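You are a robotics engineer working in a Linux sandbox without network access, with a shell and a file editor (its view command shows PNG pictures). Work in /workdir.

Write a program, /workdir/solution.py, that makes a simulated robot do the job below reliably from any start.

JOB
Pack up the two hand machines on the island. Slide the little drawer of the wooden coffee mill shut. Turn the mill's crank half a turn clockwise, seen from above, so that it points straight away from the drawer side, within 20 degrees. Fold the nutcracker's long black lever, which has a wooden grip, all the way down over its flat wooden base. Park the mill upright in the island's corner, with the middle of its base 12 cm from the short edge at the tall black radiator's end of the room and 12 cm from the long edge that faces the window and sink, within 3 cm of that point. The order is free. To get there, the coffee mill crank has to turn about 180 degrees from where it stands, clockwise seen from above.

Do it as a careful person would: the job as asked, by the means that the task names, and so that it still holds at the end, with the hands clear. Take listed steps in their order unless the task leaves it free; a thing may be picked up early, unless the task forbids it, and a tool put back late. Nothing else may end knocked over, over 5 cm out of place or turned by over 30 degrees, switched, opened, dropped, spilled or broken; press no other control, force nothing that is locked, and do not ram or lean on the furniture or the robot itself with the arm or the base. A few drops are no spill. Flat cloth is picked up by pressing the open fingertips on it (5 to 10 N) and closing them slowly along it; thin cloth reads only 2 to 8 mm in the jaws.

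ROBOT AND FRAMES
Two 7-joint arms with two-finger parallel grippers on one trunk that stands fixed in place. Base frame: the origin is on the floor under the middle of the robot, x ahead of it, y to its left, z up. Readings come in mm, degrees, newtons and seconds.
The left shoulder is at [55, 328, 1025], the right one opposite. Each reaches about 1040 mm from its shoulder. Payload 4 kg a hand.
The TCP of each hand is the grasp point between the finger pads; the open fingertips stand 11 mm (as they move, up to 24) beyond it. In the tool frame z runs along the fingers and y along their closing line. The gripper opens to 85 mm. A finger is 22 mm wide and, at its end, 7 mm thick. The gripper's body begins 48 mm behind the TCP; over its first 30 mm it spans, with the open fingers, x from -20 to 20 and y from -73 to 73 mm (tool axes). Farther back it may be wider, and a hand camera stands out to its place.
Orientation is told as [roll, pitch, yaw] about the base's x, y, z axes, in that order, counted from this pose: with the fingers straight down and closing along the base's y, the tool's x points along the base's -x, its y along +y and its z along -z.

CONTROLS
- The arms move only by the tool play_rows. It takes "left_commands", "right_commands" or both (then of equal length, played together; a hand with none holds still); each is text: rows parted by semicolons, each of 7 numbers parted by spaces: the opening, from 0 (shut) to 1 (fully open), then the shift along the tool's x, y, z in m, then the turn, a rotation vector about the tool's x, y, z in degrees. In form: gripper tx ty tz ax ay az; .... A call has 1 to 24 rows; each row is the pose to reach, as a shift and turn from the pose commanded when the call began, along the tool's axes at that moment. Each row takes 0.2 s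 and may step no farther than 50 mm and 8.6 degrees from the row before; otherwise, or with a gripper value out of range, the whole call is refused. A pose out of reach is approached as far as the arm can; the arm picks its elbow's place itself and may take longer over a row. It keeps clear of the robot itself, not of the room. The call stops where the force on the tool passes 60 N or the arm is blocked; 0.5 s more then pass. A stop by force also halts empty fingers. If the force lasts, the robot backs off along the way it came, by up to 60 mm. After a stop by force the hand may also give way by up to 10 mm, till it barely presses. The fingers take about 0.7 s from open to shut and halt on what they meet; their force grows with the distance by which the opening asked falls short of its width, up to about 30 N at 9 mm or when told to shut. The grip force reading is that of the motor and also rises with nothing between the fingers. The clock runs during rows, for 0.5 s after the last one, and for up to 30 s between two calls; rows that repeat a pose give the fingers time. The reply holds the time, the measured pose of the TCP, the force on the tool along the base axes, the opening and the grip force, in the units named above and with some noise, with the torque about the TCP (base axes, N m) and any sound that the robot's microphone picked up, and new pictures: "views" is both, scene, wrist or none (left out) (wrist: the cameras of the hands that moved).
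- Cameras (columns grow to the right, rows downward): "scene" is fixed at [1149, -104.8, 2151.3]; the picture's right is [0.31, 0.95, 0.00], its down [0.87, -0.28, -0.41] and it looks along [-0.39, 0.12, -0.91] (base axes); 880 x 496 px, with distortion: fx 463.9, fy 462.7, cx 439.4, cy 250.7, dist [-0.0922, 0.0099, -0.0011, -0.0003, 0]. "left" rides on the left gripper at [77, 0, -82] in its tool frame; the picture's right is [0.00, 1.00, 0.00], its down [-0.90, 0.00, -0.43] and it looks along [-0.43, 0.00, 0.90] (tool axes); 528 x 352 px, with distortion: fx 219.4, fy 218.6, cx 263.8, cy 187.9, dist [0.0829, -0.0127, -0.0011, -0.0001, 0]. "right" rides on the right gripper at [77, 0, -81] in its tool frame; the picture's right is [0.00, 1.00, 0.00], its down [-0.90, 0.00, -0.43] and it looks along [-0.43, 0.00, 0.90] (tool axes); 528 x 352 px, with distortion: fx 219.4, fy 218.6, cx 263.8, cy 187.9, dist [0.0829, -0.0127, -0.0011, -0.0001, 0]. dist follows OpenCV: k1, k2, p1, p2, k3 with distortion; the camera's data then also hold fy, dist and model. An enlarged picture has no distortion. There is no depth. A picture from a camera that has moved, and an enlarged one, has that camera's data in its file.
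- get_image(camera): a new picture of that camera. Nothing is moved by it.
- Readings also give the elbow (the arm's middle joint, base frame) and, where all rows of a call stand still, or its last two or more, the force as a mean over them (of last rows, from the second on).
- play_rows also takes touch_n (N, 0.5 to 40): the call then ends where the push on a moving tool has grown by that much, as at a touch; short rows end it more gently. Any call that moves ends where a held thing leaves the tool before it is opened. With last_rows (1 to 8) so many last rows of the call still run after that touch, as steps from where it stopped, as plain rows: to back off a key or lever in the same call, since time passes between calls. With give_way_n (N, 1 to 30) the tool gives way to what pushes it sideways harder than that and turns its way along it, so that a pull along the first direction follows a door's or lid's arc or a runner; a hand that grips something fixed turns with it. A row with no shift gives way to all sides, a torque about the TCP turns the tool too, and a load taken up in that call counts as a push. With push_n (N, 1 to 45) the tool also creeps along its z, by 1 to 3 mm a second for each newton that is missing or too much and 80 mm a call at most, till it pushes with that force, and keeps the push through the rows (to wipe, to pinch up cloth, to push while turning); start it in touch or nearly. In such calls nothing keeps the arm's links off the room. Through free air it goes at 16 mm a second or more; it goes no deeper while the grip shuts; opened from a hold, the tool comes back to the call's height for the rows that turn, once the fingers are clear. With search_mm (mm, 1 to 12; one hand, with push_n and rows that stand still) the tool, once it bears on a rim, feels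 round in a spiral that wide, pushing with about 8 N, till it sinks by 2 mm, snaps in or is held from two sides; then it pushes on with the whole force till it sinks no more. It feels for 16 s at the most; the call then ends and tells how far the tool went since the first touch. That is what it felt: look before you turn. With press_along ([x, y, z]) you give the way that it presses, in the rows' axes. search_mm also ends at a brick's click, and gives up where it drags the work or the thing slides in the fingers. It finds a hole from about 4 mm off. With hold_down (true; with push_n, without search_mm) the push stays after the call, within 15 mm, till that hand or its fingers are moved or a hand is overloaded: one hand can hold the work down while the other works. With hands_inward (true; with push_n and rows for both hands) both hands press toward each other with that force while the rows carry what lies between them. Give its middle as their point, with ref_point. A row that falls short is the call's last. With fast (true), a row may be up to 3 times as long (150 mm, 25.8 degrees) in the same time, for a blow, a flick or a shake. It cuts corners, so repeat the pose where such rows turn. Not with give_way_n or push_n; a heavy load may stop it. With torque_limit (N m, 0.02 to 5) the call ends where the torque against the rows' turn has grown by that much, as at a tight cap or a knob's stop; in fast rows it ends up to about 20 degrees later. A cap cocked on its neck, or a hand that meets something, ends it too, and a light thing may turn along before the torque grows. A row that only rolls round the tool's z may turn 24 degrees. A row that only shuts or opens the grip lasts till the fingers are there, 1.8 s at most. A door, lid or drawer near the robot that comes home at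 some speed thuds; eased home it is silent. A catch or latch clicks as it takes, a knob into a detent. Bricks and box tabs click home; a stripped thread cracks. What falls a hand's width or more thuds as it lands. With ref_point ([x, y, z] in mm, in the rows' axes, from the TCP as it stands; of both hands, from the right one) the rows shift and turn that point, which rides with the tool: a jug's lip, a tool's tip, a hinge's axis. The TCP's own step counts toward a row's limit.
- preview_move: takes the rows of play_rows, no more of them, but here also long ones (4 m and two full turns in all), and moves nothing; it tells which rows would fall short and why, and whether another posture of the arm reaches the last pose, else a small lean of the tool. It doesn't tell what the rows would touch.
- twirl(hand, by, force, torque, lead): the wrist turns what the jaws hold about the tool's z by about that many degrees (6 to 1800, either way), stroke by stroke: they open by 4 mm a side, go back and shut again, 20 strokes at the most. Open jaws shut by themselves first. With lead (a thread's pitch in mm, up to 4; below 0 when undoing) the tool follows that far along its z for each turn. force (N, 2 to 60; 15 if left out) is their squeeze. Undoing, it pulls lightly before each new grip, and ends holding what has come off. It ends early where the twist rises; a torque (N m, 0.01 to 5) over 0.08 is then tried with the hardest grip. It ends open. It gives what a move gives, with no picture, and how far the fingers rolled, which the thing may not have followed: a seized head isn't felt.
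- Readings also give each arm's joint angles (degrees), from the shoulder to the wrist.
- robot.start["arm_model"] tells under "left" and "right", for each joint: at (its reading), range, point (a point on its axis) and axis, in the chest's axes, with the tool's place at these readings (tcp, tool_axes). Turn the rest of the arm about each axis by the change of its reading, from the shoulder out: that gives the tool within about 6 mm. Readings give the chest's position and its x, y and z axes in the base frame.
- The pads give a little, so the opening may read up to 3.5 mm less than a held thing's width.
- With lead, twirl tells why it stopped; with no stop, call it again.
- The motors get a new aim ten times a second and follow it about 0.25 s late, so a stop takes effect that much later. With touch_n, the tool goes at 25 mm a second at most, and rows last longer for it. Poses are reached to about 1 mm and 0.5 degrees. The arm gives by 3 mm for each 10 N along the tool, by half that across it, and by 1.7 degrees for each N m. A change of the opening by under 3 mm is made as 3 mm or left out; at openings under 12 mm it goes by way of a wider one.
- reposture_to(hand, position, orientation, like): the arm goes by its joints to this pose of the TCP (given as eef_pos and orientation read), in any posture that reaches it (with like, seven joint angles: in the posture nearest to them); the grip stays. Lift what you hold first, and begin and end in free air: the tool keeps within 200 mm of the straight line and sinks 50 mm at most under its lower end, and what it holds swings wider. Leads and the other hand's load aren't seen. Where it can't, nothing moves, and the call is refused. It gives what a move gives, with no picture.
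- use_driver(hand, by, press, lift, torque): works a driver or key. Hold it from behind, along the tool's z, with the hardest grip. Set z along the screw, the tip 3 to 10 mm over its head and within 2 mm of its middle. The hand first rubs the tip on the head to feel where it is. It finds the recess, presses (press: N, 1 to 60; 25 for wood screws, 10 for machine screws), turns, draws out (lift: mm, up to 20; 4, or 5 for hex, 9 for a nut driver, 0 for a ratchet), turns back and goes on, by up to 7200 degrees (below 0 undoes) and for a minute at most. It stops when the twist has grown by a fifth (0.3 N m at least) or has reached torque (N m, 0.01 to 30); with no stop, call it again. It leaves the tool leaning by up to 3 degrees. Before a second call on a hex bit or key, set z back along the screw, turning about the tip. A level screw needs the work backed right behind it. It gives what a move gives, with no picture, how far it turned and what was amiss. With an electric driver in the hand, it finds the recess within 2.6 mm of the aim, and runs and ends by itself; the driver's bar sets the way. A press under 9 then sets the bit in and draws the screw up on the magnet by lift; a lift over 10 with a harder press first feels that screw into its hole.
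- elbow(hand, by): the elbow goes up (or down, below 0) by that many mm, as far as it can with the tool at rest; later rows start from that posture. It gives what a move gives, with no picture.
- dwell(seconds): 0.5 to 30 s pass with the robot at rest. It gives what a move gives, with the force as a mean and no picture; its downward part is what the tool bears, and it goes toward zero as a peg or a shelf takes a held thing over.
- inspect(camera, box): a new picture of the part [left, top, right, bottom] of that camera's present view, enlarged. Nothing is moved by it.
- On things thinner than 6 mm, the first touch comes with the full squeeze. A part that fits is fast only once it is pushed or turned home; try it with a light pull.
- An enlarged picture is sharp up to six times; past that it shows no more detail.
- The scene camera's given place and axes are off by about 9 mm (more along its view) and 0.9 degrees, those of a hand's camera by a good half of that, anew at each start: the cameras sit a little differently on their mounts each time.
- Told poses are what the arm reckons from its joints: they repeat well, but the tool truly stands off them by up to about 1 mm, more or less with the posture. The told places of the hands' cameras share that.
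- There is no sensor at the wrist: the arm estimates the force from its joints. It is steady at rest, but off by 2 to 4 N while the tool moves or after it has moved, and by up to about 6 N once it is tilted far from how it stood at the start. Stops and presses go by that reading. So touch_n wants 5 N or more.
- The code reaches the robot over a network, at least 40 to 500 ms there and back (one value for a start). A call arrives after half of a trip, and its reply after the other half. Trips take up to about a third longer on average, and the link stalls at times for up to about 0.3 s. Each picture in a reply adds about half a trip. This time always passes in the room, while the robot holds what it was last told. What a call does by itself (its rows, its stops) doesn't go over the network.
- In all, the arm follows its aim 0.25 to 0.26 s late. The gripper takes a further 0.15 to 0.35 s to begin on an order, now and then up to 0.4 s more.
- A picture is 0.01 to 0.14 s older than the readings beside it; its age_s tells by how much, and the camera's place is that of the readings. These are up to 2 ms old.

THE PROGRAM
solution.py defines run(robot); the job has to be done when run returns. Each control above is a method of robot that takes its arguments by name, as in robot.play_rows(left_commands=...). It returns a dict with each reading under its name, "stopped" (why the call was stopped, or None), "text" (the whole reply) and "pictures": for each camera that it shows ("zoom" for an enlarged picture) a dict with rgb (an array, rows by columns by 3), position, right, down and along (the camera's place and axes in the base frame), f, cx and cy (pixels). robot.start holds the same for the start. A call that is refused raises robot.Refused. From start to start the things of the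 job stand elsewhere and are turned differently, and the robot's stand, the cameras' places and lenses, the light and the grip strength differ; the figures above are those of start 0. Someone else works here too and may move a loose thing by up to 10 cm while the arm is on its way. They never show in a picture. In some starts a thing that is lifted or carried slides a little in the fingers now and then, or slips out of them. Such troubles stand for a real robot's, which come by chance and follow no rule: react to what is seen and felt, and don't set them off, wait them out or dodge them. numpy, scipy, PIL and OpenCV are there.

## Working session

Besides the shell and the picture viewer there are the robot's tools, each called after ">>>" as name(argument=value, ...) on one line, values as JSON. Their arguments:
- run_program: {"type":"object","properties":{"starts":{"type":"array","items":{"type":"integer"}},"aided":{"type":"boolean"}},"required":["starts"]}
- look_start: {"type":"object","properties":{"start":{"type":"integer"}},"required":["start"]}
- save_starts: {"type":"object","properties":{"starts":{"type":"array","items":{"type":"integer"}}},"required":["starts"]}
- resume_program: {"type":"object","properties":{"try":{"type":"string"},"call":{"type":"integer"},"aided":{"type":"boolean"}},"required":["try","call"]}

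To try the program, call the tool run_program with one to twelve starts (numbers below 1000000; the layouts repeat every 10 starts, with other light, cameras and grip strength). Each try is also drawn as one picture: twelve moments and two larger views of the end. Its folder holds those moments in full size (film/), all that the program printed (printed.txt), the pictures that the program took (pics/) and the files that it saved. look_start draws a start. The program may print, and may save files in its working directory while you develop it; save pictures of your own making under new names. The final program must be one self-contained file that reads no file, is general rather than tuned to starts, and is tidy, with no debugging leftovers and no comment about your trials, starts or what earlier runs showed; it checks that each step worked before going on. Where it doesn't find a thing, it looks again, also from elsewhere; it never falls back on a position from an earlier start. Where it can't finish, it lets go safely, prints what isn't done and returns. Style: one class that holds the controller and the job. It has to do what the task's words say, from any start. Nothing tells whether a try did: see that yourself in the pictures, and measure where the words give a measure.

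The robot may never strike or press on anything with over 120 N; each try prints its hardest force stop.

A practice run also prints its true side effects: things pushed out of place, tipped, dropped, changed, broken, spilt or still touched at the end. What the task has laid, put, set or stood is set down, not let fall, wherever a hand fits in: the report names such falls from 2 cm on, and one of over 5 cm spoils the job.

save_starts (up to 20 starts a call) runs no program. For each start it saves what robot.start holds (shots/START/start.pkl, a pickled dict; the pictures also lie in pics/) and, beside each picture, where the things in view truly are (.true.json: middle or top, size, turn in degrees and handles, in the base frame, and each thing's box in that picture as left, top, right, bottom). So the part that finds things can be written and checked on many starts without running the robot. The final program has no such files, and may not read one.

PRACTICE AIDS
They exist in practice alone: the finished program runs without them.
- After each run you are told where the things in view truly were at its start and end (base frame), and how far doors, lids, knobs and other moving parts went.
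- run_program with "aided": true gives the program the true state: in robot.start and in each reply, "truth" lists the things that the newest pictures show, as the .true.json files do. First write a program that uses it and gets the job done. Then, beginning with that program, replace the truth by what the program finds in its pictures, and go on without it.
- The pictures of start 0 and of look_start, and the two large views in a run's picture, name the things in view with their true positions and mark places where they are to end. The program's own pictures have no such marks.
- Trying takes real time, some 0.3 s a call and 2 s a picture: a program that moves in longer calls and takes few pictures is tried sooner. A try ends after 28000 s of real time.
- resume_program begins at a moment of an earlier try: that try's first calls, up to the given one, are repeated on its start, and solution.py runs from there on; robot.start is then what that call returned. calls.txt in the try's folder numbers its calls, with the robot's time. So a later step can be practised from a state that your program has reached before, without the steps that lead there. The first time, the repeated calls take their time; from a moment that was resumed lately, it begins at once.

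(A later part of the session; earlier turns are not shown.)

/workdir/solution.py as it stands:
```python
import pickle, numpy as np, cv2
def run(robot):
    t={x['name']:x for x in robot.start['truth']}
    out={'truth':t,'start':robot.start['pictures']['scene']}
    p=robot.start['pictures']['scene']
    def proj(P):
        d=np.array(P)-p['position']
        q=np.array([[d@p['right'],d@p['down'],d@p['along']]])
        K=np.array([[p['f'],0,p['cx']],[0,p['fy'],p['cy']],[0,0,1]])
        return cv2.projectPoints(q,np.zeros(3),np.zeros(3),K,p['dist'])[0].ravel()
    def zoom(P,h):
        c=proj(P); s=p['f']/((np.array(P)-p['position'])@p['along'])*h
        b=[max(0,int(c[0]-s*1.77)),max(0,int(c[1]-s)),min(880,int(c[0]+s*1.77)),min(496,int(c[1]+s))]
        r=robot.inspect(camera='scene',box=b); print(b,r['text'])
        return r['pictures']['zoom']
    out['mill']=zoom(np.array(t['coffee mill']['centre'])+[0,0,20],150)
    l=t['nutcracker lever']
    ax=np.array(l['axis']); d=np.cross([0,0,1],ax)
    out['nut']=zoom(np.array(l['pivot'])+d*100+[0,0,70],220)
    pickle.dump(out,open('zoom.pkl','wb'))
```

View /workdir/pics/z.png

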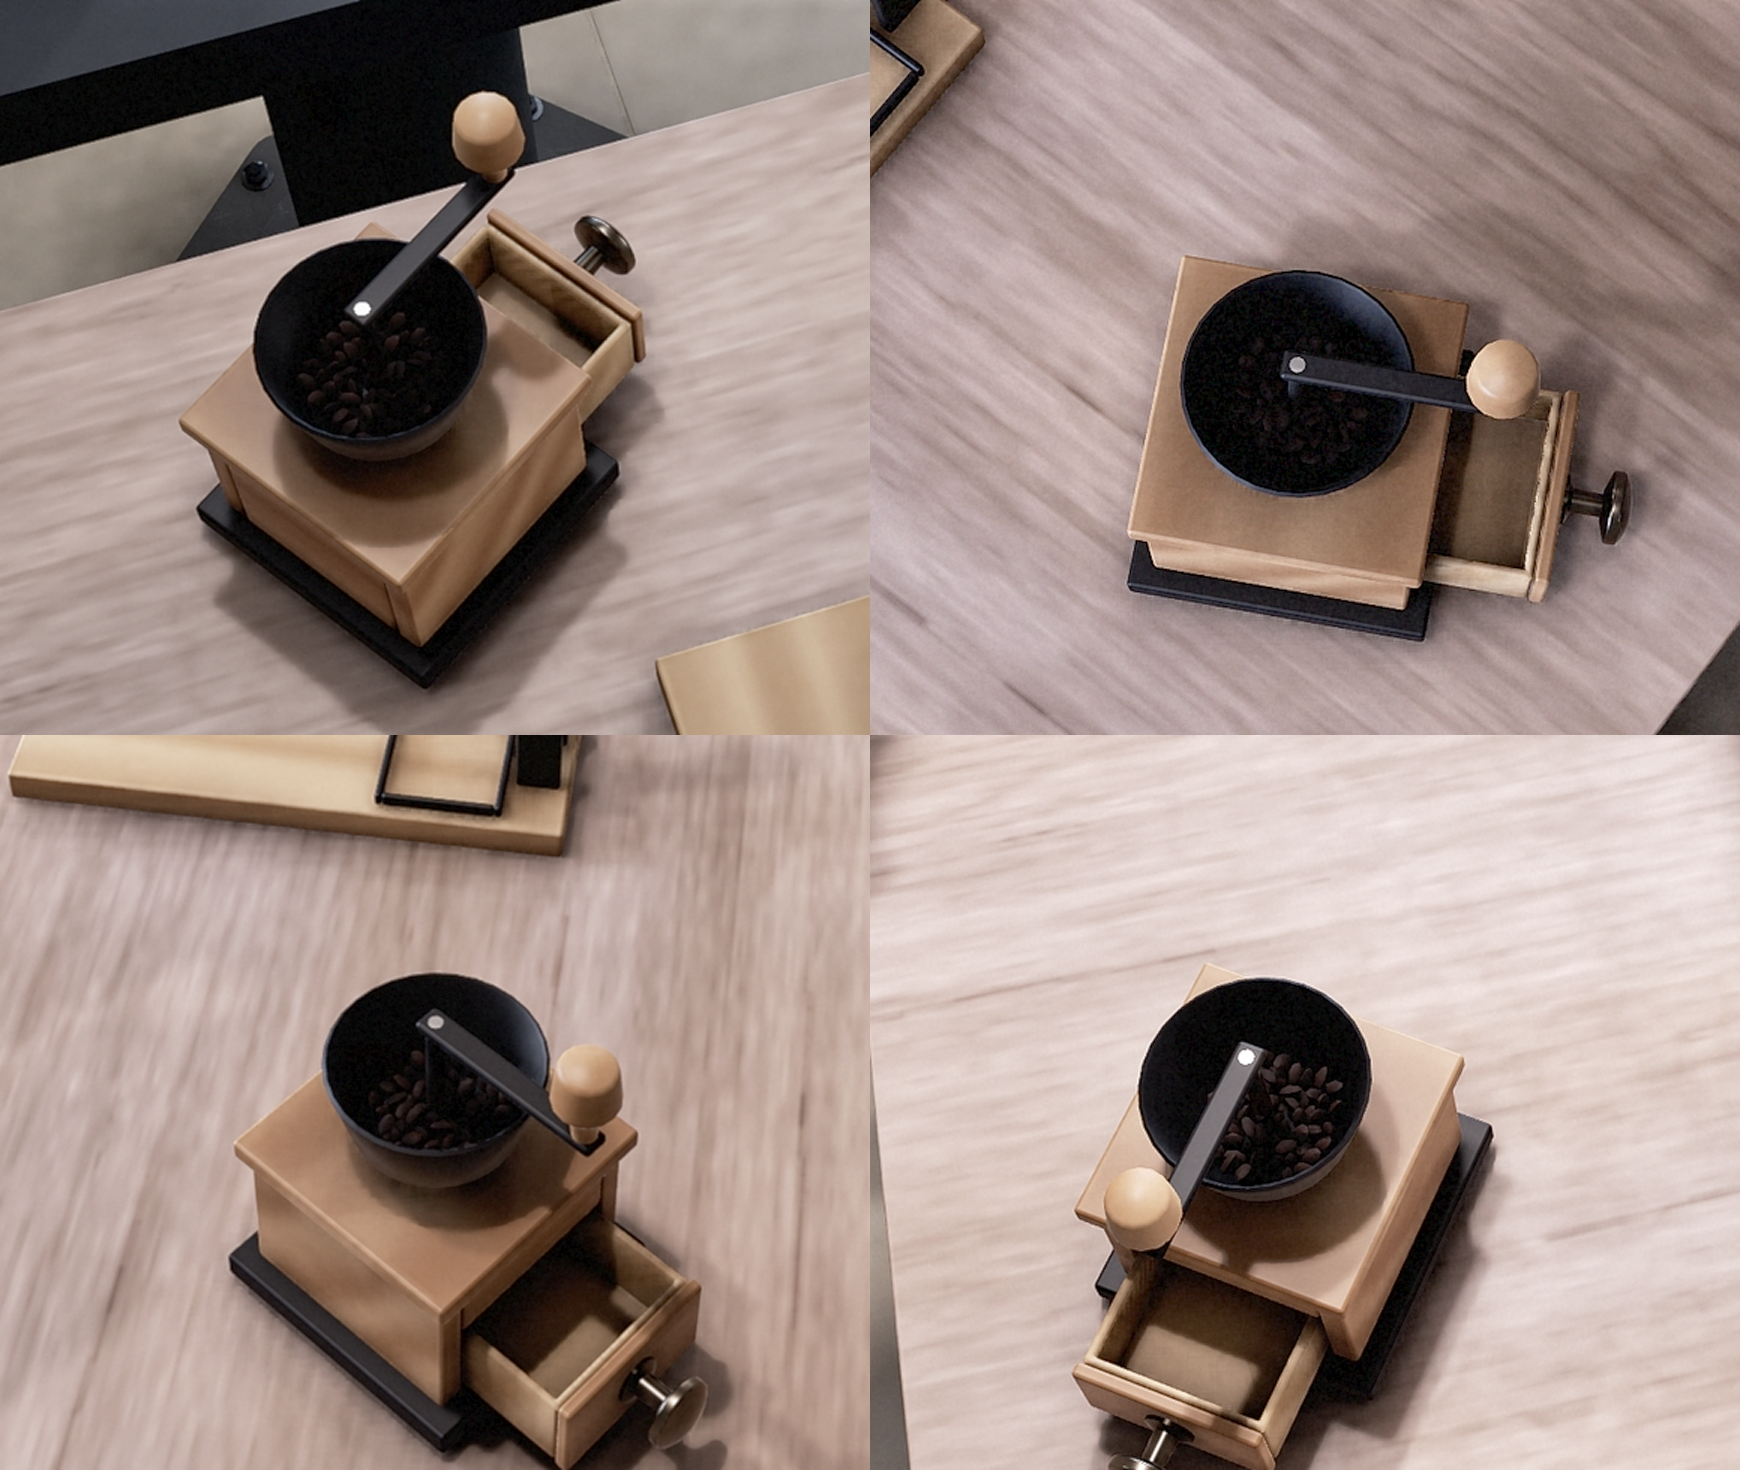

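```bash
cd /workdir; mkdir -p dev; cat > dev/fitgeo.py <<'E'
import pickle,numpy as np,cv2
from scipy.optimize import least_squares
from scipy.spatial.transform import Rotation as Ro
S=(0,6,13,23); D=[pickle.load(open(f'runs/004_start{s}/zoom.pkl','rb')) for s in S]
off=[(0,0),(870,0),(0,735),(870,735)]
obs=[[('T',-1,1,180,421),('T',-1,-1,398,583),('T',1,-1,589,374),('T',1,1,372,223),('P',-1,-1,428,688),('P',-1,1,199,520),('P',1,-1,619,474),('H',0,0,362,309),('D',1,1,493,209),('D',1,-1,644,313),('K',0,0,609,241),('B',-1,-1,416,647),('B',1,-1,586,464)],
[('T',1,1,1468,303),('T',1,-1,1422,583),('T',-1,-1,1128,533),('T',-1,1,1184,256),('H',0,0,1297,365),('P',1,-1,1423,641),('P',-1,-1,1129,590),('D',1,1,1579,392),('B',1,-1,1405,609),('B',-1,-1,1154,567),('K',0,0,1628,508)],
[('T',1,-1,444,1313),('T',1,1,637,1134),('T',-1,-1,234,1147),('H',0,0,435,1022),('P',1,-1,443,1452),('P',-1,-1,231,1270),('D',1,-1,568,1412),('D',1,1,700,1286),('B',1,-1,443,1405),('B',-1,-1,260,1253),('K',0,0,683,1416)],
[('T',1,1,1343,1318),('T',1,-1,1076,1213),('T',-1,1,1464,1056),('T',-1,-1,1205,964),('H',0,0,1246,1056),('P',-1,1,1493,1135),('P',1,1,1372,1400),('D',1,-1,1073,1368),('D',1,1,1275,1450),('B',1,1,1358,1360),('B',-1,1,1457,1135)]]
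def frame(d):
    m=d['truth']['coffee mill']; a=np.radians(m['yaw']-90); u=np.array([np.cos(a),np.sin(a),0]); v=np.array([-u[1],u[0],0])
    return np.array([*m['centre'][:2],910.]),np.stack([u,v,[0,0,1]],1)
def proj(d,x,L,key='mill'):
    o,R=frame(d); p=d[key]; W=np.atleast_2d(L)@R.T+o
    C=np.stack([p['right'],p['down'],p['along']]); q=(W-p['position']-x[:3])@(Ro.from_rotvec(x[3:]).as_matrix()@C.T)
    return q[:,:2]/q[:,2:]*p['f']+[p['cx'],p['cy']]
def pt(k,a,b,g):
    return {'T':[a*g[0],b*g[0],g[1]],'P':[a*65,b*65,0],'H':[0,0,g[2]],'D':[g[3],b*g[4],g[5]],'K':[g[6],0,g[7]],'B':[a*g[8],b*g[8],g[9]]}[k]
def res(x):
    g=x[:10];r=[]
    for i,d in enumerate(D):
        c=x[10+6*i:16+6*i]
        for k,a,b,X,Y in obs[i]:
            r+=list(proj(d,c,pt(k,a,b,g))[0]-[(X-off[i][0]+.5)/1.5-.5+150,(Y-off[i][1]+.5)/1.5-.5])
        r+=list(c[:3]/6)+list(c[3:]/0.01)
    return np.array(r)
s=least_squares(res,np.r_[60,100,172,110,45,60,140,40,55,10,np.zeros(24)])
print(s.x[:10].round(1),np.std(s.fun)); print(s.x[10:].reshape(4,6).round(3))
pickle.dump(s.x,open('dev/geo.pkl','wb'))
g=s.x[:10]
def circ(c,r,ax=2):
    t=np.linspace(0,2*np.pi,50); P=np.zeros((50,3)); i,j=[k for k in range(3) if k!=ax]; P[:,i]=r*np.cos(t);P[:,j]=r*np.sin(t); return P+c
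def sq(h,z): return np.array([[h,h,z],[h,-h,z],[-h,-h,z],[-h,h,z],[h,h,z]])
import sys
L=[sq(g[0],g[1]),sq(65,0),sq(65,10),circ([0,0,151],47),circ([78,0,190],14.5),circ([78,0,208],12),circ([78,0,214],3),np.array([[-6,6,173],[84,6,173],[84,-6,173],[-6,-6,173],[-6,6,173]]),circ([137,0,40],15,0),circ([0,0,125],37)]
ims=[]
for i,d in enumerate(D):
    im=cv2.resize(d['mill']['rgb'],None,fx=1.5,fy=1.5,interpolation=cv2.INTER_CUBIC); im=(255*(im/255.)**.6).astype(np.uint8)
    for l in L: cv2.polylines(im,[(((proj(d,s.x[10+6*i:16+6*i],l)+.5)*1.5-.5)*16).astype(np.int32)],False,(0,255,0),1,cv2.LINE_AA,4)
    ims.append(im[60:735,350:1050])
cv2.imwrite('pics/z.png',np.vstack([np.hstack(ims[:2]),np.hstack(ims[2:])])[...,::-1])
E
python3 dev/fitgeo.py
```

```text
[ 59.6  92.2 169.5 110.8  42.8  53.  139.   33.3  54.6  12.7] 1.3692590335877215
[[ 9.7330e+00  6.4430e+00  4.4000e+00  1.3000e-02  4.0000e-03 -6.0000e-03]
 [-2.8600e+00 -5.9090e+00 -3.4540e+00 -7.0000e-03 -8.0000e-03  3.0000e-03]
 [-1.6669e+01 -7.6960e+00  1.4001e+01  1.0000e-02 -1.3000e-02 -9.0000e-03]
 [-7.5240e+00  1.6500e-01  2.4850e+00  1.1000e-02 -1.1000e-02 -1.7000e-02]]
```

View /workdir/pics/z.png

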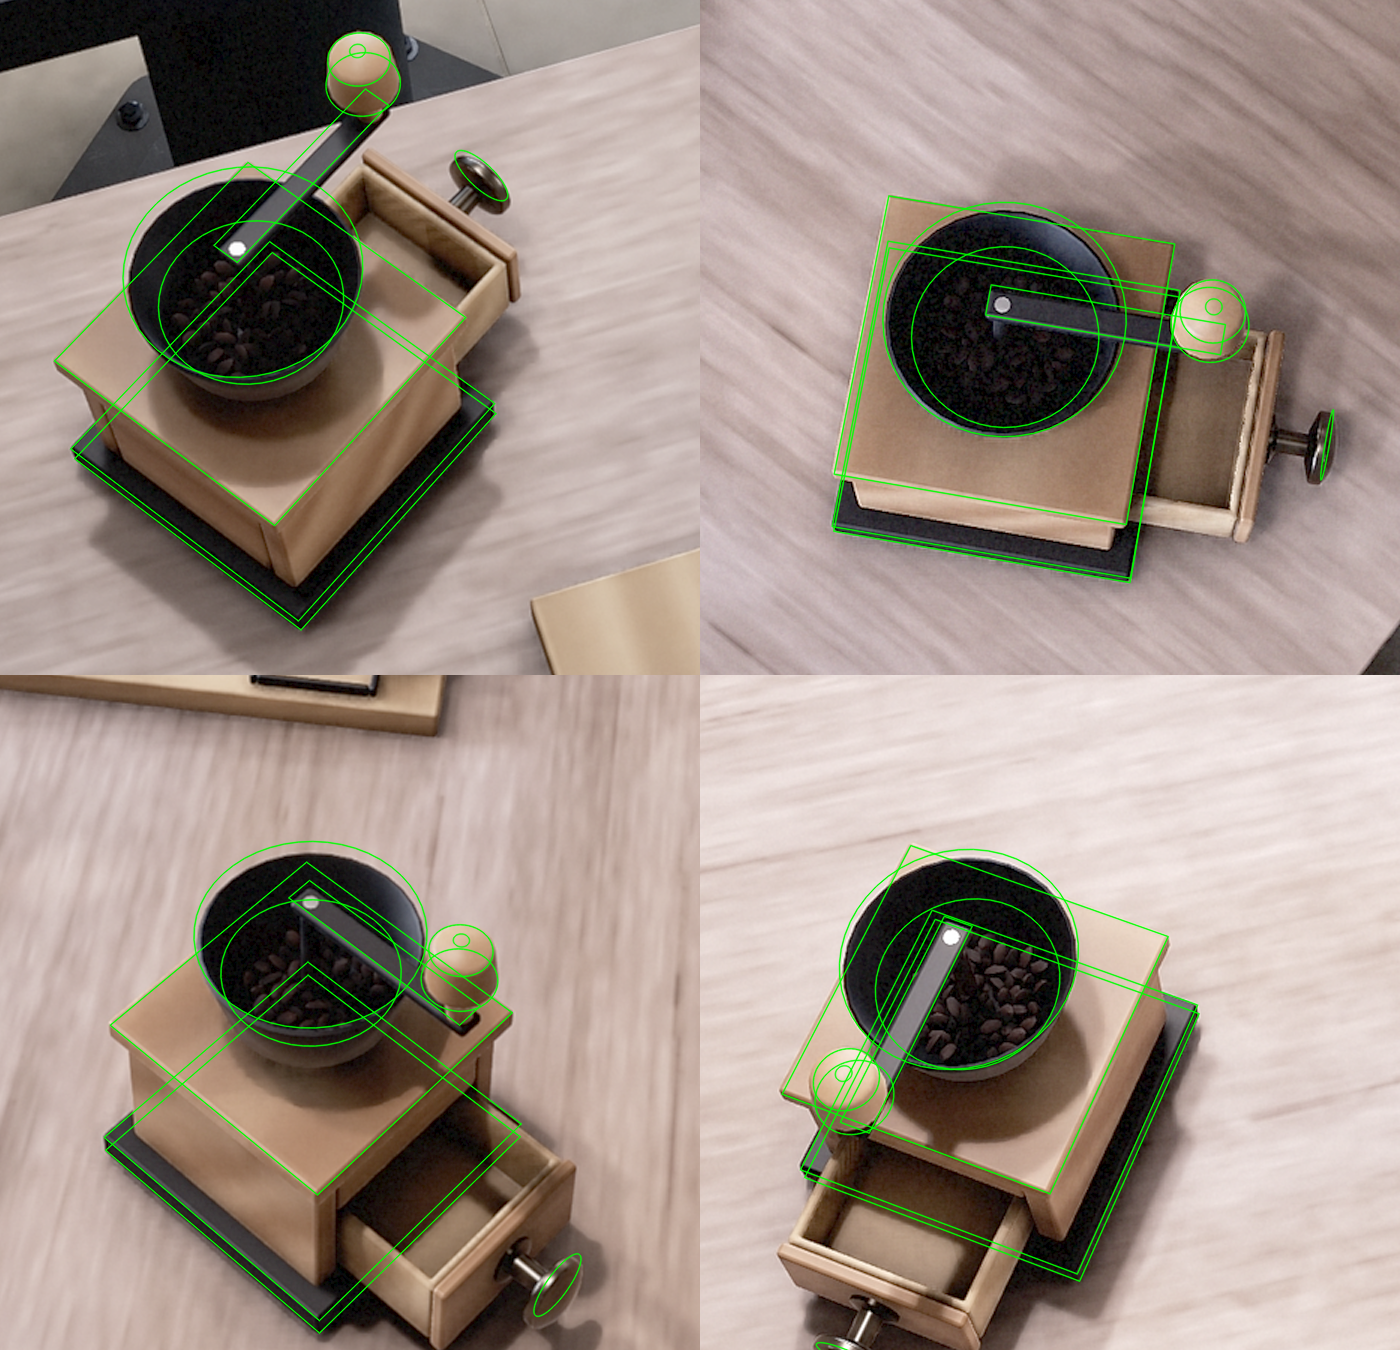

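```bash
cd /workdir; cat > dev/lib0.py <<'E'
import pickle, numpy as np, cv2
from scipy.spatial.transform import Rotation as Ro
R0=np.diag([-1.,1,-1]); Z=np.array([0,0,1.])
np.set_printoptions(precision=1,suppress=True,linewidth=200)
def unit(v): v=np.asarray(v,float); return v/np.linalg.norm(v)
def rot(ax,deg): return Ro.from_rotvec(unit(ax)*np.radians(deg)).as_matrix()
def tool(z,y):
    z=unit(z); y=unit(y-z*(np.dot(y,z))); return np.stack([np.cross(y,z),y,z],1)
def heading(deg): return np.array([np.cos(np.radians(deg)),np.sin(np.radians(deg)),0])
class X:
    def __init__(s,robot):
        s.r=robot; s.last=robot.start; s.cmd={h:s.pose(h) for h in('left','right')}; s.g={'left':1,'right':1}; s.pics=[]
    def pose(s,h):
        return np.array(s.last[h+'_eef_pos'],float),Ro.from_euler('xyz',s.last[h+'_orientation'],degrees=True).as_matrix()@R0
    def T(s,n): return {x['name']:x for x in s.last['truth']}.get(n)
    def show(s,h,tag=''):
        l=s.last; m=s.T('coffee mill'); d=s.T('coffee mill drawer'); c=s.T('coffee mill crank'); v=s.T('nutcracker lever')
        print(tag,'t',l['time_s'],'p',l[h+'_eef_pos'],'F',l[h+'_wrist_force'],'M',l[h+'_torque'],'gap',l[h+'_finger_gap'],l[h+'_finger_force'],'|',m and (m['centre'],m['yaw'],m['tilt']),d and d['now'],c and c['now'],v and (v['now'],v['pivot']),l['stopped'] or '',l.get('sound') or '')
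    def path(s,h,poses,g=None,step=40,astep=7,**kw):
        g=s.g[h] if g is None else g; s.g[h]=g
        p,R=s.cmd[h]; P=[]
        for p1,R1 in poses:
            rv=Ro.from_matrix(R.T@R1).as_rotvec(); n=int(max(1,np.ceil(np.linalg.norm(p1-p)/step),np.ceil(np.degrees(np.linalg.norm(rv))/astep)))
            P+=[(p+(p1-p)*k/n,R@Ro.from_rotvec(rv*k/n).as_matrix()) for k in range(1,n+1)]; p,R=p1,R1
        while P:
            c,P=P[:24],P[24:]; p,R=s.cmd[h]
            rows=';'.join(' '.join('%.5f'%v for v in [g,*(R.T@(a-p)/1000),*Ro.from_matrix(R.T@B).as_rotvec(degrees=True)]) for a,B in c)
            s.last=s.r.play_rows(**{h+'_commands':rows},**kw)
            if s.last['stopped']: s.cmd[h]=s.pose(h); return False
            s.cmd[h]=c[-1]
            if np.linalg.norm(s.pose(h)[0]-c[-1][0])>10: print('SHORT',s.last['text']); s.cmd[h]=s.pose(h); return False
        return True
    def go(s,h,p,R=None,**kw): return s.path(h,[(np.array(p,float),s.cmd[h][1] if R is None else R)],**kw)
    def by(s,h,d,**kw): return s.go(h,s.cmd[h][0]+d,**kw)
    def grip(s,h,g): return s.path(h,[s.cmd[h]]*2,g=g)
    def pic(s,c):
        r=s.r.get_image(camera=c); s.last={**s.last,'truth':r['truth']}; s.pics.append((r['pictures'][c],r['truth'])); pickle.dump(s.pics,open('pics.pkl','wb'))
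    def mill(s):
        m=s.T('coffee mill'); return np.array([*m['centre'][:2],910.]),heading(m['yaw']-90)
E
cat > dev/e1.py <<'E'
def run(robot):
    x=X(robot); h='right'; o,u=x.mill(); v=np.cross(Z,u)
    x.pic('scene')
    R=tool(-Z,-v)
    if R[0,0]>0: R=tool(-Z,v)
    print(R)
    x.by(h,[0,0,50],g=0.45); x.show(h,'up')
    x.go(h,o+Z*265,R); x.show(h,'over'); print(x.last['text']); x.pic(h)
    x.go(h,o+Z*200); x.show(h,'near'); x.pic(h)
    x.go(h,o+Z*168,touch_n=8); x.show(h,'down'); x.pic(h)
    x.grip(h,0); x.show(h,'grip'); x.pic(h)
    for k in range(4): x.by(h,Z*3); x.show(h,'lift')
    x.last=robot.dwell(seconds=1); x.show(h,'dwell'); x.pic('scene'); x.show(h)
    x.by(h,[-30,-30,0],step=10); x.show(h,'carry')
    x.by(h,-Z*12,step=4); x.show(h,'set')
    x.last=robot.dwell(seconds=1); x.show(h,'dwell')
    for k in range(3): x.by(h,[0,-10,0],step=4); x.show(h,'drag')
    x.by(h,[0,3,0])
    for k in range(6): x.go(h,x.cmd[h][0],rot(Z,-10)@x.cmd[h][1],astep=4); x.show(h,'turn')
    print(x.last['text'])
    x.pic('scene'); x.show(h)
    x.grip(h,.45); x.by(h,Z*80); x.show(h)
E
cat dev/lib0.py dev/e1.py > solution.py
```

```text
(no output)
```

>>> run_program(starts=[0], aided=true)

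```text
start 0: the program ran to its end; ended at 33 s after 32 calls; force stops 0; side effects: nutcracker lever was not taken as far as it goes; picture: runs/005_start0/film.png
truly, at the start (base frame, mm): coffee mill drawer middle [499.0, -16.0, 945.0], slid to 50.0 (shut 0.0, open 70.0); coffee mill crank middle [507.0, -28.0, 1098.0], turned to 90.0 degrees (shut 0.0, open 360.0); nutcracker lever middle [884.0, 49.0, 1112.0], turned to 74.9 degrees (shut 75.0, open 0.0); coffee mill middle [540.0, -78.0, 985.0], turned -146.0 degrees; island far end top [850.0, 20.0, 910.0], turned -180.0 degrees; front right hob knob middle [497.0, 535.0, 928.0], turned to 0.0 degrees (shut 0.0, open 150.0); rear right hob knob middle [497.0, 605.0, 928.0], turned to 0.0 degrees (shut 0.0, open 150.0); front right burner cap middle [640.0, 525.0, 941.0], turned 180.0 degrees; front left hob knob middle [497.0, 675.0, 928.0], turned to 0.0 degrees (shut 0.0, open 150.0)
truly, at the end (base frame, mm): coffee mill drawer middle [499.0, -16.0, 945.0], slid to 50.0 (shut 0.0, open 70.0); coffee mill crank middle [507.0, -28.0, 1098.0], turned to 90.3 degrees (shut 0.0, open 360.0); nutcracker lever middle [884.0, 49.0, 1112.0], turned to 74.9 degrees (shut 75.0, open 0.0); coffee mill middle [540.0, -78.0, 985.0], turned -146.0 degrees; island far end top [850.0, 20.0, 910.0], turned -180.0 degrees; front right hob knob middle [497.0, 535.0, 928.0], turned to 0.0 degrees (shut 0.0, open 150.0); rear right hob knob middle [497.0, 605.0, 928.0], turned to 0.0 degrees (shut 0.0, open 150.0); front right burner cap middle [640.0, 525.0, 941.0], turned 180.0 degrees; front left hob knob middle [497.0, 675.0, 928.0], turned to 0.0 degrees (shut 0.0, open 150.0); bench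 nutcracker middle [795.0, 49.0, 947.0], turned -180.0 degrees
truly, parts that move: coffee mill drawer slides from 0 (shut) to 70 (open) mm: 50 at the start, 50 to 50 on the way, 50 at the end; coffee mill crank turns from 0 (shut) to 360 (open) degrees: 90 at the start, 90 to 90.3 on the way, 90.3 at the end; nutcracker lever turns from 75 (shut) to 0 (open) degrees: 74.9 at the start, 74.9 to 74.9 on the way, 74.9 at the end; front right hob knob turns from 0 (shut) to 150 (open) degrees: 0 at the start, 0 to 0 on the way, 0 at the end; rear right hob knob turns from 0 (shut) to 150 (open) degrees: 0 at the start, 0 to 0 on the way, 0 at the end; front left hob knob turns from 0 (shut) to 150 (open) degrees: 0 at the start, 0 to 0 on the way, 0 at the end
 50.0 90.3 (74.9, [924.0, 49.0, 968.0])  
drag t 21.6 p [503.3, -142.2, 1103.6] F [0.5, 1.5, 0.4] M [-0.47, 0.27, 0.02] gap 0.0 23.2 | ([540.0, -78.0, 985.0], -146.0, 0) 50.0 90.3 (74.9, [924.0, 49.0, 968.0])  
drag t 22.8 p [503.3, -151.9, 1103.3] F [0.0, 1.6, 0.5] M [-0.55, 0.12, -0.06] gap 0.0 24.1 | ([540.0, -78.0, 985.0], -146.0, 0) 50.0 90.3 (74.9, [924.0, 49.0, 968.0])  
turn t 24.7 p [502.7, -149.2, 1103.2] F [1.5, 1.8, 0.7] M [-0.43, 0.3, 0.03] gap 0.0 23.3 | ([540.0, -78.0, 985.0], -146.0, 0) 50.0 90.3 (74.9, [924.0, 49.0, 968.0])  
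turn t 25.9 p [503.6, -148.7, 1103.4] F [0.6, 1.7, -0.7] M [-0.53, 0.0, 0.09] gap 0.0 22.9 | ([540.0, -78.0, 985.0], -146.0, 0) 50.0 90.3 (74.9, [924.0, 49.0, 968.0])  
turn t 27.0 p [503.0, -148.3, 1103.9] F [1.3, 0.6, -0.1] M [-0.16, 0.3, 0.0] gap 0.0 23.3 | ([540.0, -78.0, 985.0], -146.0, 0) 50.0 90.3 (74.9, [924.0, 49.0, 968.0])  
turn t 28.1 p [503.0, -148.7, 1103.5] F [0.6, 1.2, -0.7] M [-0.23, 0.16, 0.05] gap 0.0 23.3 | ([540.0, -78.0, 985.0], -146.0, 0) 50.0 90.3 (74.9, [924.0, 49.0, 968.0])  
turn t 29.3 p [503.5, -149.1, 1103.0] F [0.0, 0.7, -1.3] M [-0.34, 0.12, -0.01] gap 0.0 23.5 | ([540.0, -78.0, 985.0], -146.0, 0) 50.0 90.3 (74.9, [924.0, 49.0, 968.0])  
turn t 30.5 p [503.0, -149.3, 1103.1] F [0.2, -0.3, -0.8] M [-0.17, 0.03, 0.02] gap 0.0 23.3 | ([540.0, -78.0, 985.0], -146.0, 0) 50.0 90.3 (74.9, [924.0, 49.0, 968.0])  
time_s: 30.5
left_eef_pos: [373.9, 335.3, 1129.3]
left_orientation: [0.0, -0.1, -0.1]
left_wrist_force: [-1.1, 0.0, -0.1]
left_torque: [-0.09, -0.22, 0.02]
left_finger_gap: 85.1
left_finger_force: 0.1
left_joint angles: [-108.2, -19.2, -78.9, 89.8, -18.8, 93.7, -151.2]
left_elbow: [94.9, 189.9, 1420.2]
right_eef_pos: [503.0, -149.3, 1103.1]
right_orientation: [0.7, 0.2, -107.4]
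right_wrist_force: [0.2, -0.3, -0.8]
right_torque: [-0.17, 0.03, 0.02]
right_finger_gap: 0.0
right_finger_force: 23.3
right_joint angles: [163.2, -37.1, 104.2, 69.4, 36.8, 97.8, 23.1]
right_elbow: [302.1, -389.0, 1364.0]
right joints allow a turn about the tool's z of: [210.0, -170.0]
chest position: [-0.0, 0.0, 1024.8]
chest axes: [[1.0, 0.0, 0.0], [0.0, 1.0, 0.0], [0.0, 0.0, 1.0]]
 t 30.5 p [503.0, -149.3, 1103.1] F [0.2, -0.3, -0.8] M [-0.17, 0.03, 0.02] gap 0.0 23.3 | ([540.0, -78.0, 985.0], -146.0, 0) 50.0 90.3 (74.9, [924.0, 49.0, 968.0])  
 t 33.1 p [502.6, -149.4, 1183.5] F [0.6, -0.4, -1.3] M [-0.13, 0.23, -0.07] gap 38.1 0.0 | ([540.0, -78.0, 985.0], -146.0, 0) 50.0 90.3 (74.9, [924.0, 49.0, 968.0])
```

```bash
cd /workdir; cat $(ls -d runs/* | tail -1)/printed.txt
```

```text
[[-0.6  0.8 -0. ]
 [ 0.8  0.6 -0. ]
 [ 0.   0.  -1. ]]
up t 1.1 p [373.8, -335.7, 1179.6] F [0.3, 0.1, -0.5] M [-0.11, 0.16, -0.15] gap 38.1 0.0 | ([540.0, -78.0, 985.0], -146.0, 0) 50.0 90.0 (74.9, [924.0, 49.0, 968.0])  
SHORT time_s: 3.9
left_eef_pos: [373.9, 335.4, 1129.3]
left_orientation: [0.0, -0.1, 0.0]
left_wrist_force: [-1.0, -0.5, 0.0]
left_torque: [0.07, -0.21, 0.05]
left_finger_gap: 85.1
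left_finger_force: 0.0
left_joint angles: [-108.2, -19.1, -78.9, 89.8, -18.8, 93.7, -151.2]
left_elbow: [94.9, 189.9, 1420.2]
right_eef_pos: [512.9, -119.7, 1174.7]
right_orientation: [0.2, 0.0, -47.4]
right_wrist_force: [0.6, 0.4, -0.5]
right_torque: [-0.32, 0.16, -0.06]
right_finger_gap: 38.1
right_finger_force: 0.0
right_joint angles: [175.4, -43.6, 92.5, 47.7, 51.2, 117.5, 80.6]
right_elbow: [346.0, -340.9, 1334.0]
right hand out of reach, approached as far as the arm can: row 8 (row 8: joint 1, 6 at its end (1 is at the shoulder); short by 15.0 mm and 3.0 degrees)
right joints allow a turn about the tool's z of: [250.0, -90.0]
chest position: [-0.0, 0.0, 1024.8]
chest axes: [[1.0, 0.0, 0.0], [0.0, 1.0, 0.0], [0.0, 0.0, 1.0]]
over t 3.9 p [512.9, -119.7, 1174.7] F [0.6, 0.4, -0.5] M [-0.32, 0.16, -0.06] gap 38.1 0.0 | ([540.0, -78.0, 985.0], -146.0, 0) 50.0 90.0 (74.9, [924.0, 49.0, 968.0])  
time_s: 3.9
left_eef_pos: [373.9, 335.4, 1129.3]
left_orientation: [0.0, -0.1, 0.0]
left_wrist_force: [-1.0, -0.5, 0.0]
left_torque: [0.07, -0.21, 0.05]
left_finger_gap: 85.1
left_finger_force: 0.0
left_joint angles: [-108.2, -19.1, -78.9, 89.8, -18.8, 93.7, -151.2]
left_elbow: [94.9, 189.9, 1420.2]
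right_eef_pos: [512.9, -119.7, 1174.7]
right_orientation: [0.2, 0.0, -47.4]
right_wrist_force: [0.6, 0.4, -0.5]
right_torque: [-0.32, 0.16, -0.06]
right_finger_gap: 38.1
right_finger_force: 0.0
right_joint angles: [175.4, -43.6, 92.5, 47.7, 51.2, 117.5, 80.6]
right_elbow: [346.0, -340.9, 1334.0]
right hand out of reach, approached as far as the arm can: row 8 (row 8: joint 1, 6 at its end (1 is at the shoulder); short by 15.0 mm and 3.0 degrees)
right joints allow a turn about the tool's z of: [250.0, -90.0]
chest position: [-0.0, 0.0, 1024.8]
chest axes: [[1.0, 0.0, 0.0], [0.0, 1.0, 0.0], [0.0, 0.0, 1.0]]
SHORT time_s: 4.7
left_eef_pos: [373.9, 335.4, 1129.3]
left_orientation: [0.0, -0.1, -0.1]
left_wrist_force: [-1.2, 0.2, 0.2]
left_torque: [-0.14, -0.27, 0.03]
left_finger_gap: 85.1
left_finger_force: 0.1
left_joint angles: [-108.2, -19.2, -78.9, 89.9, -18.8, 93.7, -151.2]
left_elbow: [94.9, 189.9, 1420.2]
right_eef_pos: [517.4, -111.6, 1160.2]
right_orientation: [0.7, 0.2, -47.3]
right_wrist_force: [0.5, 1.0, -0.2]
right_torque: [-0.35, 0.11, 0.08]
right_finger_gap: 38.1
right_finger_force: 0.0
right_joint angles: [175.3, -46.9, 86.8, 50.0, 55.6, 117.4, 77.3]
right_elbow: [363.0, -343.0, 1316.8]
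right hand out of reach, approached as far as the arm can: row 1 (row 1: joint 1, 6 at its end (1 is at the shoulder); short by 10.0 mm and 0.0 degrees)
right joints allow a turn about the tool's z of: [250.0, -90.0]
chest position: [0.1, 0.0, 1024.8]
chest axes: [[1.0, 0.0, -0.0001], [0.0, 1.0, 0.0], [0.0001, 0.0, 1.0]]
near t 4.7 p [517.4, -111.6, 1160.2] F [0.5, 1.0, -0.2] M [-0.35, 0.11, 0.08] gap 38.1 0.0 | ([540.0, -78.0, 985.0], -146.0, 0) 50.0 90.0 (74.9, [924.0, 49.0, 968.0])  
down t 8.2 p [533.7, -90.4, 1106.8] F [1.3, 1.3, 0.6] M [-0.26, 0.34, 0.02] gap 38.1 0.1 | ([540.0, -78.0, 985.0], -146.0, 0) 50.0 90.0 (74.9, [924.0, 49.0, 968.0]) stopped in row 3 (right hand): the force on the tool changed by as much as was asked; the commanded pose now lies on the row's line, as far along as the tool got 
grip t 10.0 p [532.6, -90.9, 1106.7] F [1.3, 1.7, 0.0] M [-0.47, 0.3, 0.1] gap 0.0 23.6 | ([540.0, -78.0, 985.0], -146.0, 0) 50.0 90.3 (74.9, [924.0, 49.0, 968.0])  
lift t 11.0 p [533.2, -91.8, 1109.4] F [0.0, 0.9, -0.3] M [-0.33, 0.02, 0.13] gap 0.0 23.6 | ([540.0, -78.0, 985.0], -146.0, 0) 50.0 90.3 (74.9, [924.0, 49.0, 968.0])  
lift t 11.7 p [533.1, -91.8, 1109.5] F [-0.1, 0.8, -0.4] M [-0.33, 0.01, 0.14] gap 0.0 23.3 | ([540.0, -78.0, 985.0], -146.0, 0) 50.0 90.3 (74.9, [924.0, 49.0, 968.0])  
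lift t 12.5 p [533.3, -92.3, 1112.7] F [0.5, 0.8, -0.6] M [-0.41, 0.2, 0.02] gap 0.0 23.6 | ([540.0, -78.0, 985.0], -146.0, 0) 50.0 90.3 (74.9, [924.0, 49.0, 968.0])  
lift t 13.4 p [534.4, -92.4, 1115.6] F [0.9, 1.6, -0.7] M [-0.53, 0.21, -0.11] gap 0.0 23.1 | ([540.0, -78.0, 985.0], -146.0, 0) 50.0 90.3 (74.9, [924.0, 49.0, 968.0])  
dwell t 14.9 p [534.4, -92.4, 1115.5] F [0.8, 1.6, -0.7] M [-0.54, 0.2, -0.1] gap 0.0 23.2 | ([540.0, -78.0, 985.0], -146.0, 0) 50.0 90.3 (74.9, [924.0, 49.0, 968.0])  
 t 14.9 p [534.4, -92.4, 1115.5] F [0.8, 1.6, -0.7] M [-0.54, 0.2, -0.1] gap 0.0 23.2 | ([540.0, -78.0, 985.0], -146.0, 0) 50.0 90.3 (74.9, [924.0, 49.0, 968.0])  
carry t 16.6 p [503.2, -121.3, 1115.9] F [1.0, 1.5, 0.0] M [-0.39, 0.18, 0.05] gap 0.0 23.4 | ([540.0, -78.0, 985.0], -146.0, 0) 50.0 90.3 (74.9, [924.0, 49.0, 968.0])  
set t 17.8 p [502.9, -121.5, 1103.7] F [0.6, 1.0, -0.1] M [-0.31, 0.16, 0.37] gap 0.0 23.1 | ([540.0, -78.0, 985.0], -146.0, 0) 50.0 90.3 (74.9, [924.0, 49.0, 968.0])  
dwell t 19.3 p [502.9, -121.5, 1103.7] F [0.7, 1.0, -0.1] M [-0.31, 0.16, 0.37] gap 0.0 23.0 | ([540.0, -78.0, 985.0], -146.0, 0) 50.0 90.3 (74.9, [924.0, 49.0, 968.0])  
drag t 20.5 p [502.6, -131.6, 1103.2] F [0.7, 1.9, 0.0] M [-0.4, 0.28, 0.09] gap 0.0 23.7 | ([540.0, -78.0, 985.0], -146.0, 0) 50.0 90.3 (74.9, [924.0, 49.0, 968.0])  
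drag t 21.6 p [503.3, -142.2, 1103.6] F [0.5, 1.5, 0.4] M [-0.47, 0.27, 0.02] gap 0.0 23.2 | ([540.0, -78.0, 985.0], -146.0, 0) 50.0 90.3 (74.9, [924.0, 49.0, 968.0])  
drag t 22.8 p [503.3, -151.9, 1103.3] F [0.0, 1.6, 0.5] M [-0.55, 0.12, -0.06] gap 0.0 24.1 | ([540.0, -78.0, 985.0], -146.0, 0) 50.0 90.3 (74.9, [924.0, 49.0, 968.0])  
turn t 24.7 p [502.7, -149.2, 1103.2] F [1.5, 1.8, 0.7] M [-0.43, 0.3, 0.03] gap 0.0 23.3 | ([540.0, -78.0, 985.0], -146.0, 0) 50.0 90.3 (74.9, [924.0, 49.0, 968.0])  
turn t 25.9 p [503.6, -148.7, 1103.4] F [0.6, 1.7, -0.7] M [-0.53, 0.0, 0.09] gap 0.0 22.9 | ([540.0, -78.0, 985.0], -146.0, 0) 50.0 90.3 (74.9, [924.0, 49.0, 968.0])  
turn t 27.0 p [503.0, -148.3, 1103.9] F [1.3, 0.6, -0.1] M [-0.16, 0.3, 0.0] gap 0.0 23.3 | ([540.0, -78.0, 985.0], -146.0, 0) 50.0 90.3 (74.9, [924.0, 49.0, 968.0])  
turn t 28.1 p [503.0, -148.7, 1103.5] F [0.6, 1.2, -0.7] M [-0.23, 0.16, 0.05] gap 0.0 23.3 | ([540.0, -78.0, 985.0], -146.0, 0) 50.0 90.3 (74.9, [924.0, 49.0, 968.0])  
turn t 29.3 p [503.5, -149.1, 1103.0] F [0.0, 0.7, -1.3] M [-0.34, 0.12, -0.01] gap 0.0 23.5 | ([540.0, -78.0, 985.0], -146.0, 0) 50.0 90.3 (74.9, [924.0, 49.0, 968.0])  
turn t 30.5 p [503.0, -149.3, 1103.1] F [0.2, -0.3, -0.8] M [-0.17, 0.03, 0.02] gap 0.0 23.3 | ([540.0, -78.0, 985.0], -146.0, 0) 50.0 90.3 (74.9, [924.0, 49.0, 968.0])  
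time_s: 30.5
left_eef_pos: [373.9, 335.3, 1129.3]
left_orientation: [0.0, -0.1, -0.1]
left_wrist_force: [-1.1, 0.0, -0.1]
left_torque: [-0.09, -0.22, 0.02]
left_finger_gap: 85.1
left_finger_force: 0.1
left_joint angles: [-108.2, -19.2, -78.9, 89.8, -18.8, 93.7, -151.2]
left_elbow: [94.9, 189.9, 1420.2]
right_eef_pos: [503.0, -149.3, 1103.1]
right_orientation: [0.7, 0.2, -107.4]
right_wrist_force: [0.2, -0.3, -0.8]
right_torque: [-0.17, 0.03, 0.02]
right_finger_gap: 0.0
right_finger_force: 23.3
right_joint angles: [163.2, -37.1, 104.2, 69.4, 36.8, 97.8, 23.1]
right_elbow: [302.1, -389.0, 1364.0]
right joints allow a turn about the tool's z of: [210.0, -170.0]
chest position: [-0.0, 0.0, 1024.8]
chest axes: [[1.0, 0.0, 0.0], [0.0, 1.0, 0.0], [0.0, 0.0, 1.0]]
 t 30.5 p [503.0, -149.3, 1103.1] F [0.2, -0.3, -0.8] M [-0.17, 0.03, 0.02] gap 0.0 23.3 | ([540.0, -78.0, 985.0], -146.0, 0) 50.0 90.3 (74.9, [924.0, 49.0, 968.0])  
 t 33.1 p [502.6, -149.4, 1183.5] F [0.6, -0.4, -1.3] M [-0.13, 0.23, -0.07] gap 38.1 0.0 | ([540.0, -78.0, 985.0], -146.0, 0) 50.0 90.3 (74.9, [924.0, 49.0, 968.0])  
```

```bash
cd /workdir; cat > dev/kin.py <<'E'
import pickle,numpy as np
from scipy.spatial.transform import Rotation as Ro
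np.set_printoptions(precision=3,suppress=True,linewidth=200)
for st in (0,3):
  d=pickle.load(open(f'shots/{st}/start.pkl','rb'))
  for h in('left','right'):
    m=d['arm_model'][h]; P=np.array(m['point']);A=np.array(m['axis']); R=np.eye(3);t=np.zeros(3);out=[]
    for i in range(7):
        p=R@P[i]+t;a=R@A[i]; out.append(np.r_[p,a]); Q=Ro.from_rotvec(a/np.linalg.norm(a)*np.radians(-m['at'][i])).as_matrix(); R=Q@R;t=Q@(t-p)+p
    print(h);print(np.array(out).round(2));print(R@m['tcp']+t,(R@np.array(m['tool_axes']).T).ravel())
E
python3 dev/kin.py | head -20
```

```text
left
[[  60.    330.   -128.4     0.      0.     -1.  ]
 [  59.98  335.38    0.     -0.      1.      0.  ]
 [  60.02  341.77  210.33   -0.      0.      1.  ]
 [  60.01  335.4   420.73   -0.      1.     -0.  ]
 [  59.95  329.01  629.19    0.      0.      1.  ]
 [  60.01  328.85  735.11    0.      1.     -0.  ]
 [  60.02  328.65  902.51    0.      0.      1.  ]]
[  60.073  328.614 1044.61 ] [-1.  0.  0. -0. -1.  0.  0.  0.  1.]
right
[[  60.   -330.   -128.4     0.      0.      1.  ]
 [  60.05 -335.38    0.      0.      1.      0.  ]
 [  60.05 -341.8   210.39   -0.     -0.     -1.  ]
 [  60.01 -335.45  420.79    0.      1.      0.  ]
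 [  60.06 -329.11  629.2    -0.      0.     -1.  ]
 [  60.04 -328.98  735.17    0.      1.      0.  ]
 [  60.06 -328.74  902.67   -0.      0.     -1.  ]]
[  60.077 -328.68  1044.669] [-1. -0.  0.  0. -1. -0.  0. -0.  1.]
left
[[  60.    330.   -128.4     0.      0.     -1.  ]
```

```bash
cd /workdir; cat >> dev/lib0.py <<'E'
def ik(h,p,R,psi=0):
    s=1 if h=='left' else -1; S=np.array([60,330*s,1024.8]); L1,L2=420.8,314.4
    d=p-309.5*R[:,2]-S; D=np.linalg.norm(d); e=d/D; a=(L1*L1-L2*L2+D*D)/(2*D); r=np.sqrt(max(L1*L1-a*a,1))
    up=unit(Z-e*e[2]); E=a*e+r*(np.cos(np.radians(psi))*up+np.sin(np.radians(psi))*np.cross(up,e))
    a1=unit(E); az=np.arctan2(a1[1],a1[0]); q2=np.arccos(a1[2])
    if a1[:2]@e[:2]<0: az=np.arctan2(-a1[1],-a1[0]); q2=-q2
    A=Ro.from_euler('ZY',[az,q2]).as_matrix(); f=A.T@unit(d-E); t3=np.arctan2(f[1],f[0]); q4=np.arccos(f[2])
    A=A@Ro.from_euler('ZY',[t3,q4]).as_matrix(); t5,q6,t7=Ro.from_matrix(A.T@R@np.diag([-1,-1,1])).as_euler('ZYZ')
    return np.degrees([-s*az,q2,s*t3,q4,s*t5,q6,s*t7])
def canon(x,h,p,R,psi=0):
    q=ik(h,np.array(p,float),R,psi); t=x.last['time_s']
    x.last=x.r.reposture_to(hand=h,position=list(map(float,p)),orientation=Ro.from_matrix(R@R0).as_euler('xyz',degrees=True).tolist(),like=q.tolist())
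    x.cmd[h]=x.pose(h); print('canon',q,x.last[h+'_joint angles'],x.last[h+'_eef_pos'],x.last['time_s']-t,x.last['stopped'])
E
sed -i "s/print('SHORT',s.last\['text'\])/print('SHORT',[l for l in s.last['text'].split(chr(10)) if 'reach' in l or h+'_joint' in l])/" dev/lib0.py
python3 - <<'E'
s=open('/workdir/dev/lib0.py').read()
s=s.replace("""print(tag,'t',l['time_s'],'p',l[h+'_eef_pos'],'F',l[h+'_wrist_force'],'M',l[h+'_torque'],'gap',l[h+'_finger_gap'],l[h+'_finger_force'],'|',m and (m['centre'],m['yaw'],m['tilt']),d and d['now'],c and c['now'],v and (v['now'],v['pivot']),l['stopped'] or '',l.get('sound') or '')""",
"""j=lambda a:','.join('%g'%b for b in a)
        print(tag,j(l[h+'_eef_pos']),'F',j(l[h+'_wrist_force']),'M',j(l[h+'_torque']),'g',l[h+'_finger_gap'],'|',m and j(m['centre']+[m['yaw'],m['tilt']]),d and d['now'],c and c['now'],v and j([v['now']]+v['pivot'][:2]),(l['stopped'] or '')[:60],[k+str(l[k]) for k in l if 'sound' in k or 'hear' in k] or '')""")
open('/workdir/dev/lib0.py','w').write(s)
E
cat > dev/e1.py <<'E'
def run(robot):
    x=X(robot); h='right'; o,u=x.mill(); v=np.cross(Z,u)
    R=tool(-Z,-v)
    if R[0,0]<0: R=tool(-Z,v)
    canon(x,h,[374,-335,1230],R)
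    x.pic('scene')
    x.go(h,[450,-200,1200],g=0.45); 
    x.go(h,o+Z*230,R); x.show(h,'over'); print(x.last['right_joint angles']); x.pic(h)
    x.go(h,o+Z*200); x.show(h,'near'); x.pic(h)
    x.go(h,o+Z*168,touch_n=8); x.show(h,'down'); x.pic(h)
    x.grip(h,0); x.show(h,'grip'); x.pic(h); x.pic('scene')
    for k in range(3): x.by(h,Z*5); x.show(h,'lift')
    x.last=robot.dwell(seconds=1); x.show(h,'dwell'); x.pic('scene')
    x.by(h,[-30,-30,0],step=10); x.show(h,'carry')
    x.by(h,-Z*15,step=4); x.show(h,'set')
    x.last=robot.dwell(seconds=1); x.show(h,'dwell')
    for k in range(3): x.by(h,[0,-10,0],step=4); x.show(h,'drag')
    x.by(h,[0,3,0])
    for k in range(4): x.go(h,x.cmd[h][0],rot(Z,-10)@x.cmd[h][1],astep=4); x.show(h,'turn')
    x.pic('scene'); x.show(h)
    x.grip(h,.45); x.by(h,Z*80); x.show(h)
E
cat dev/lib0.py dev/e1.py > solution.py
```

```text
(no output)
```

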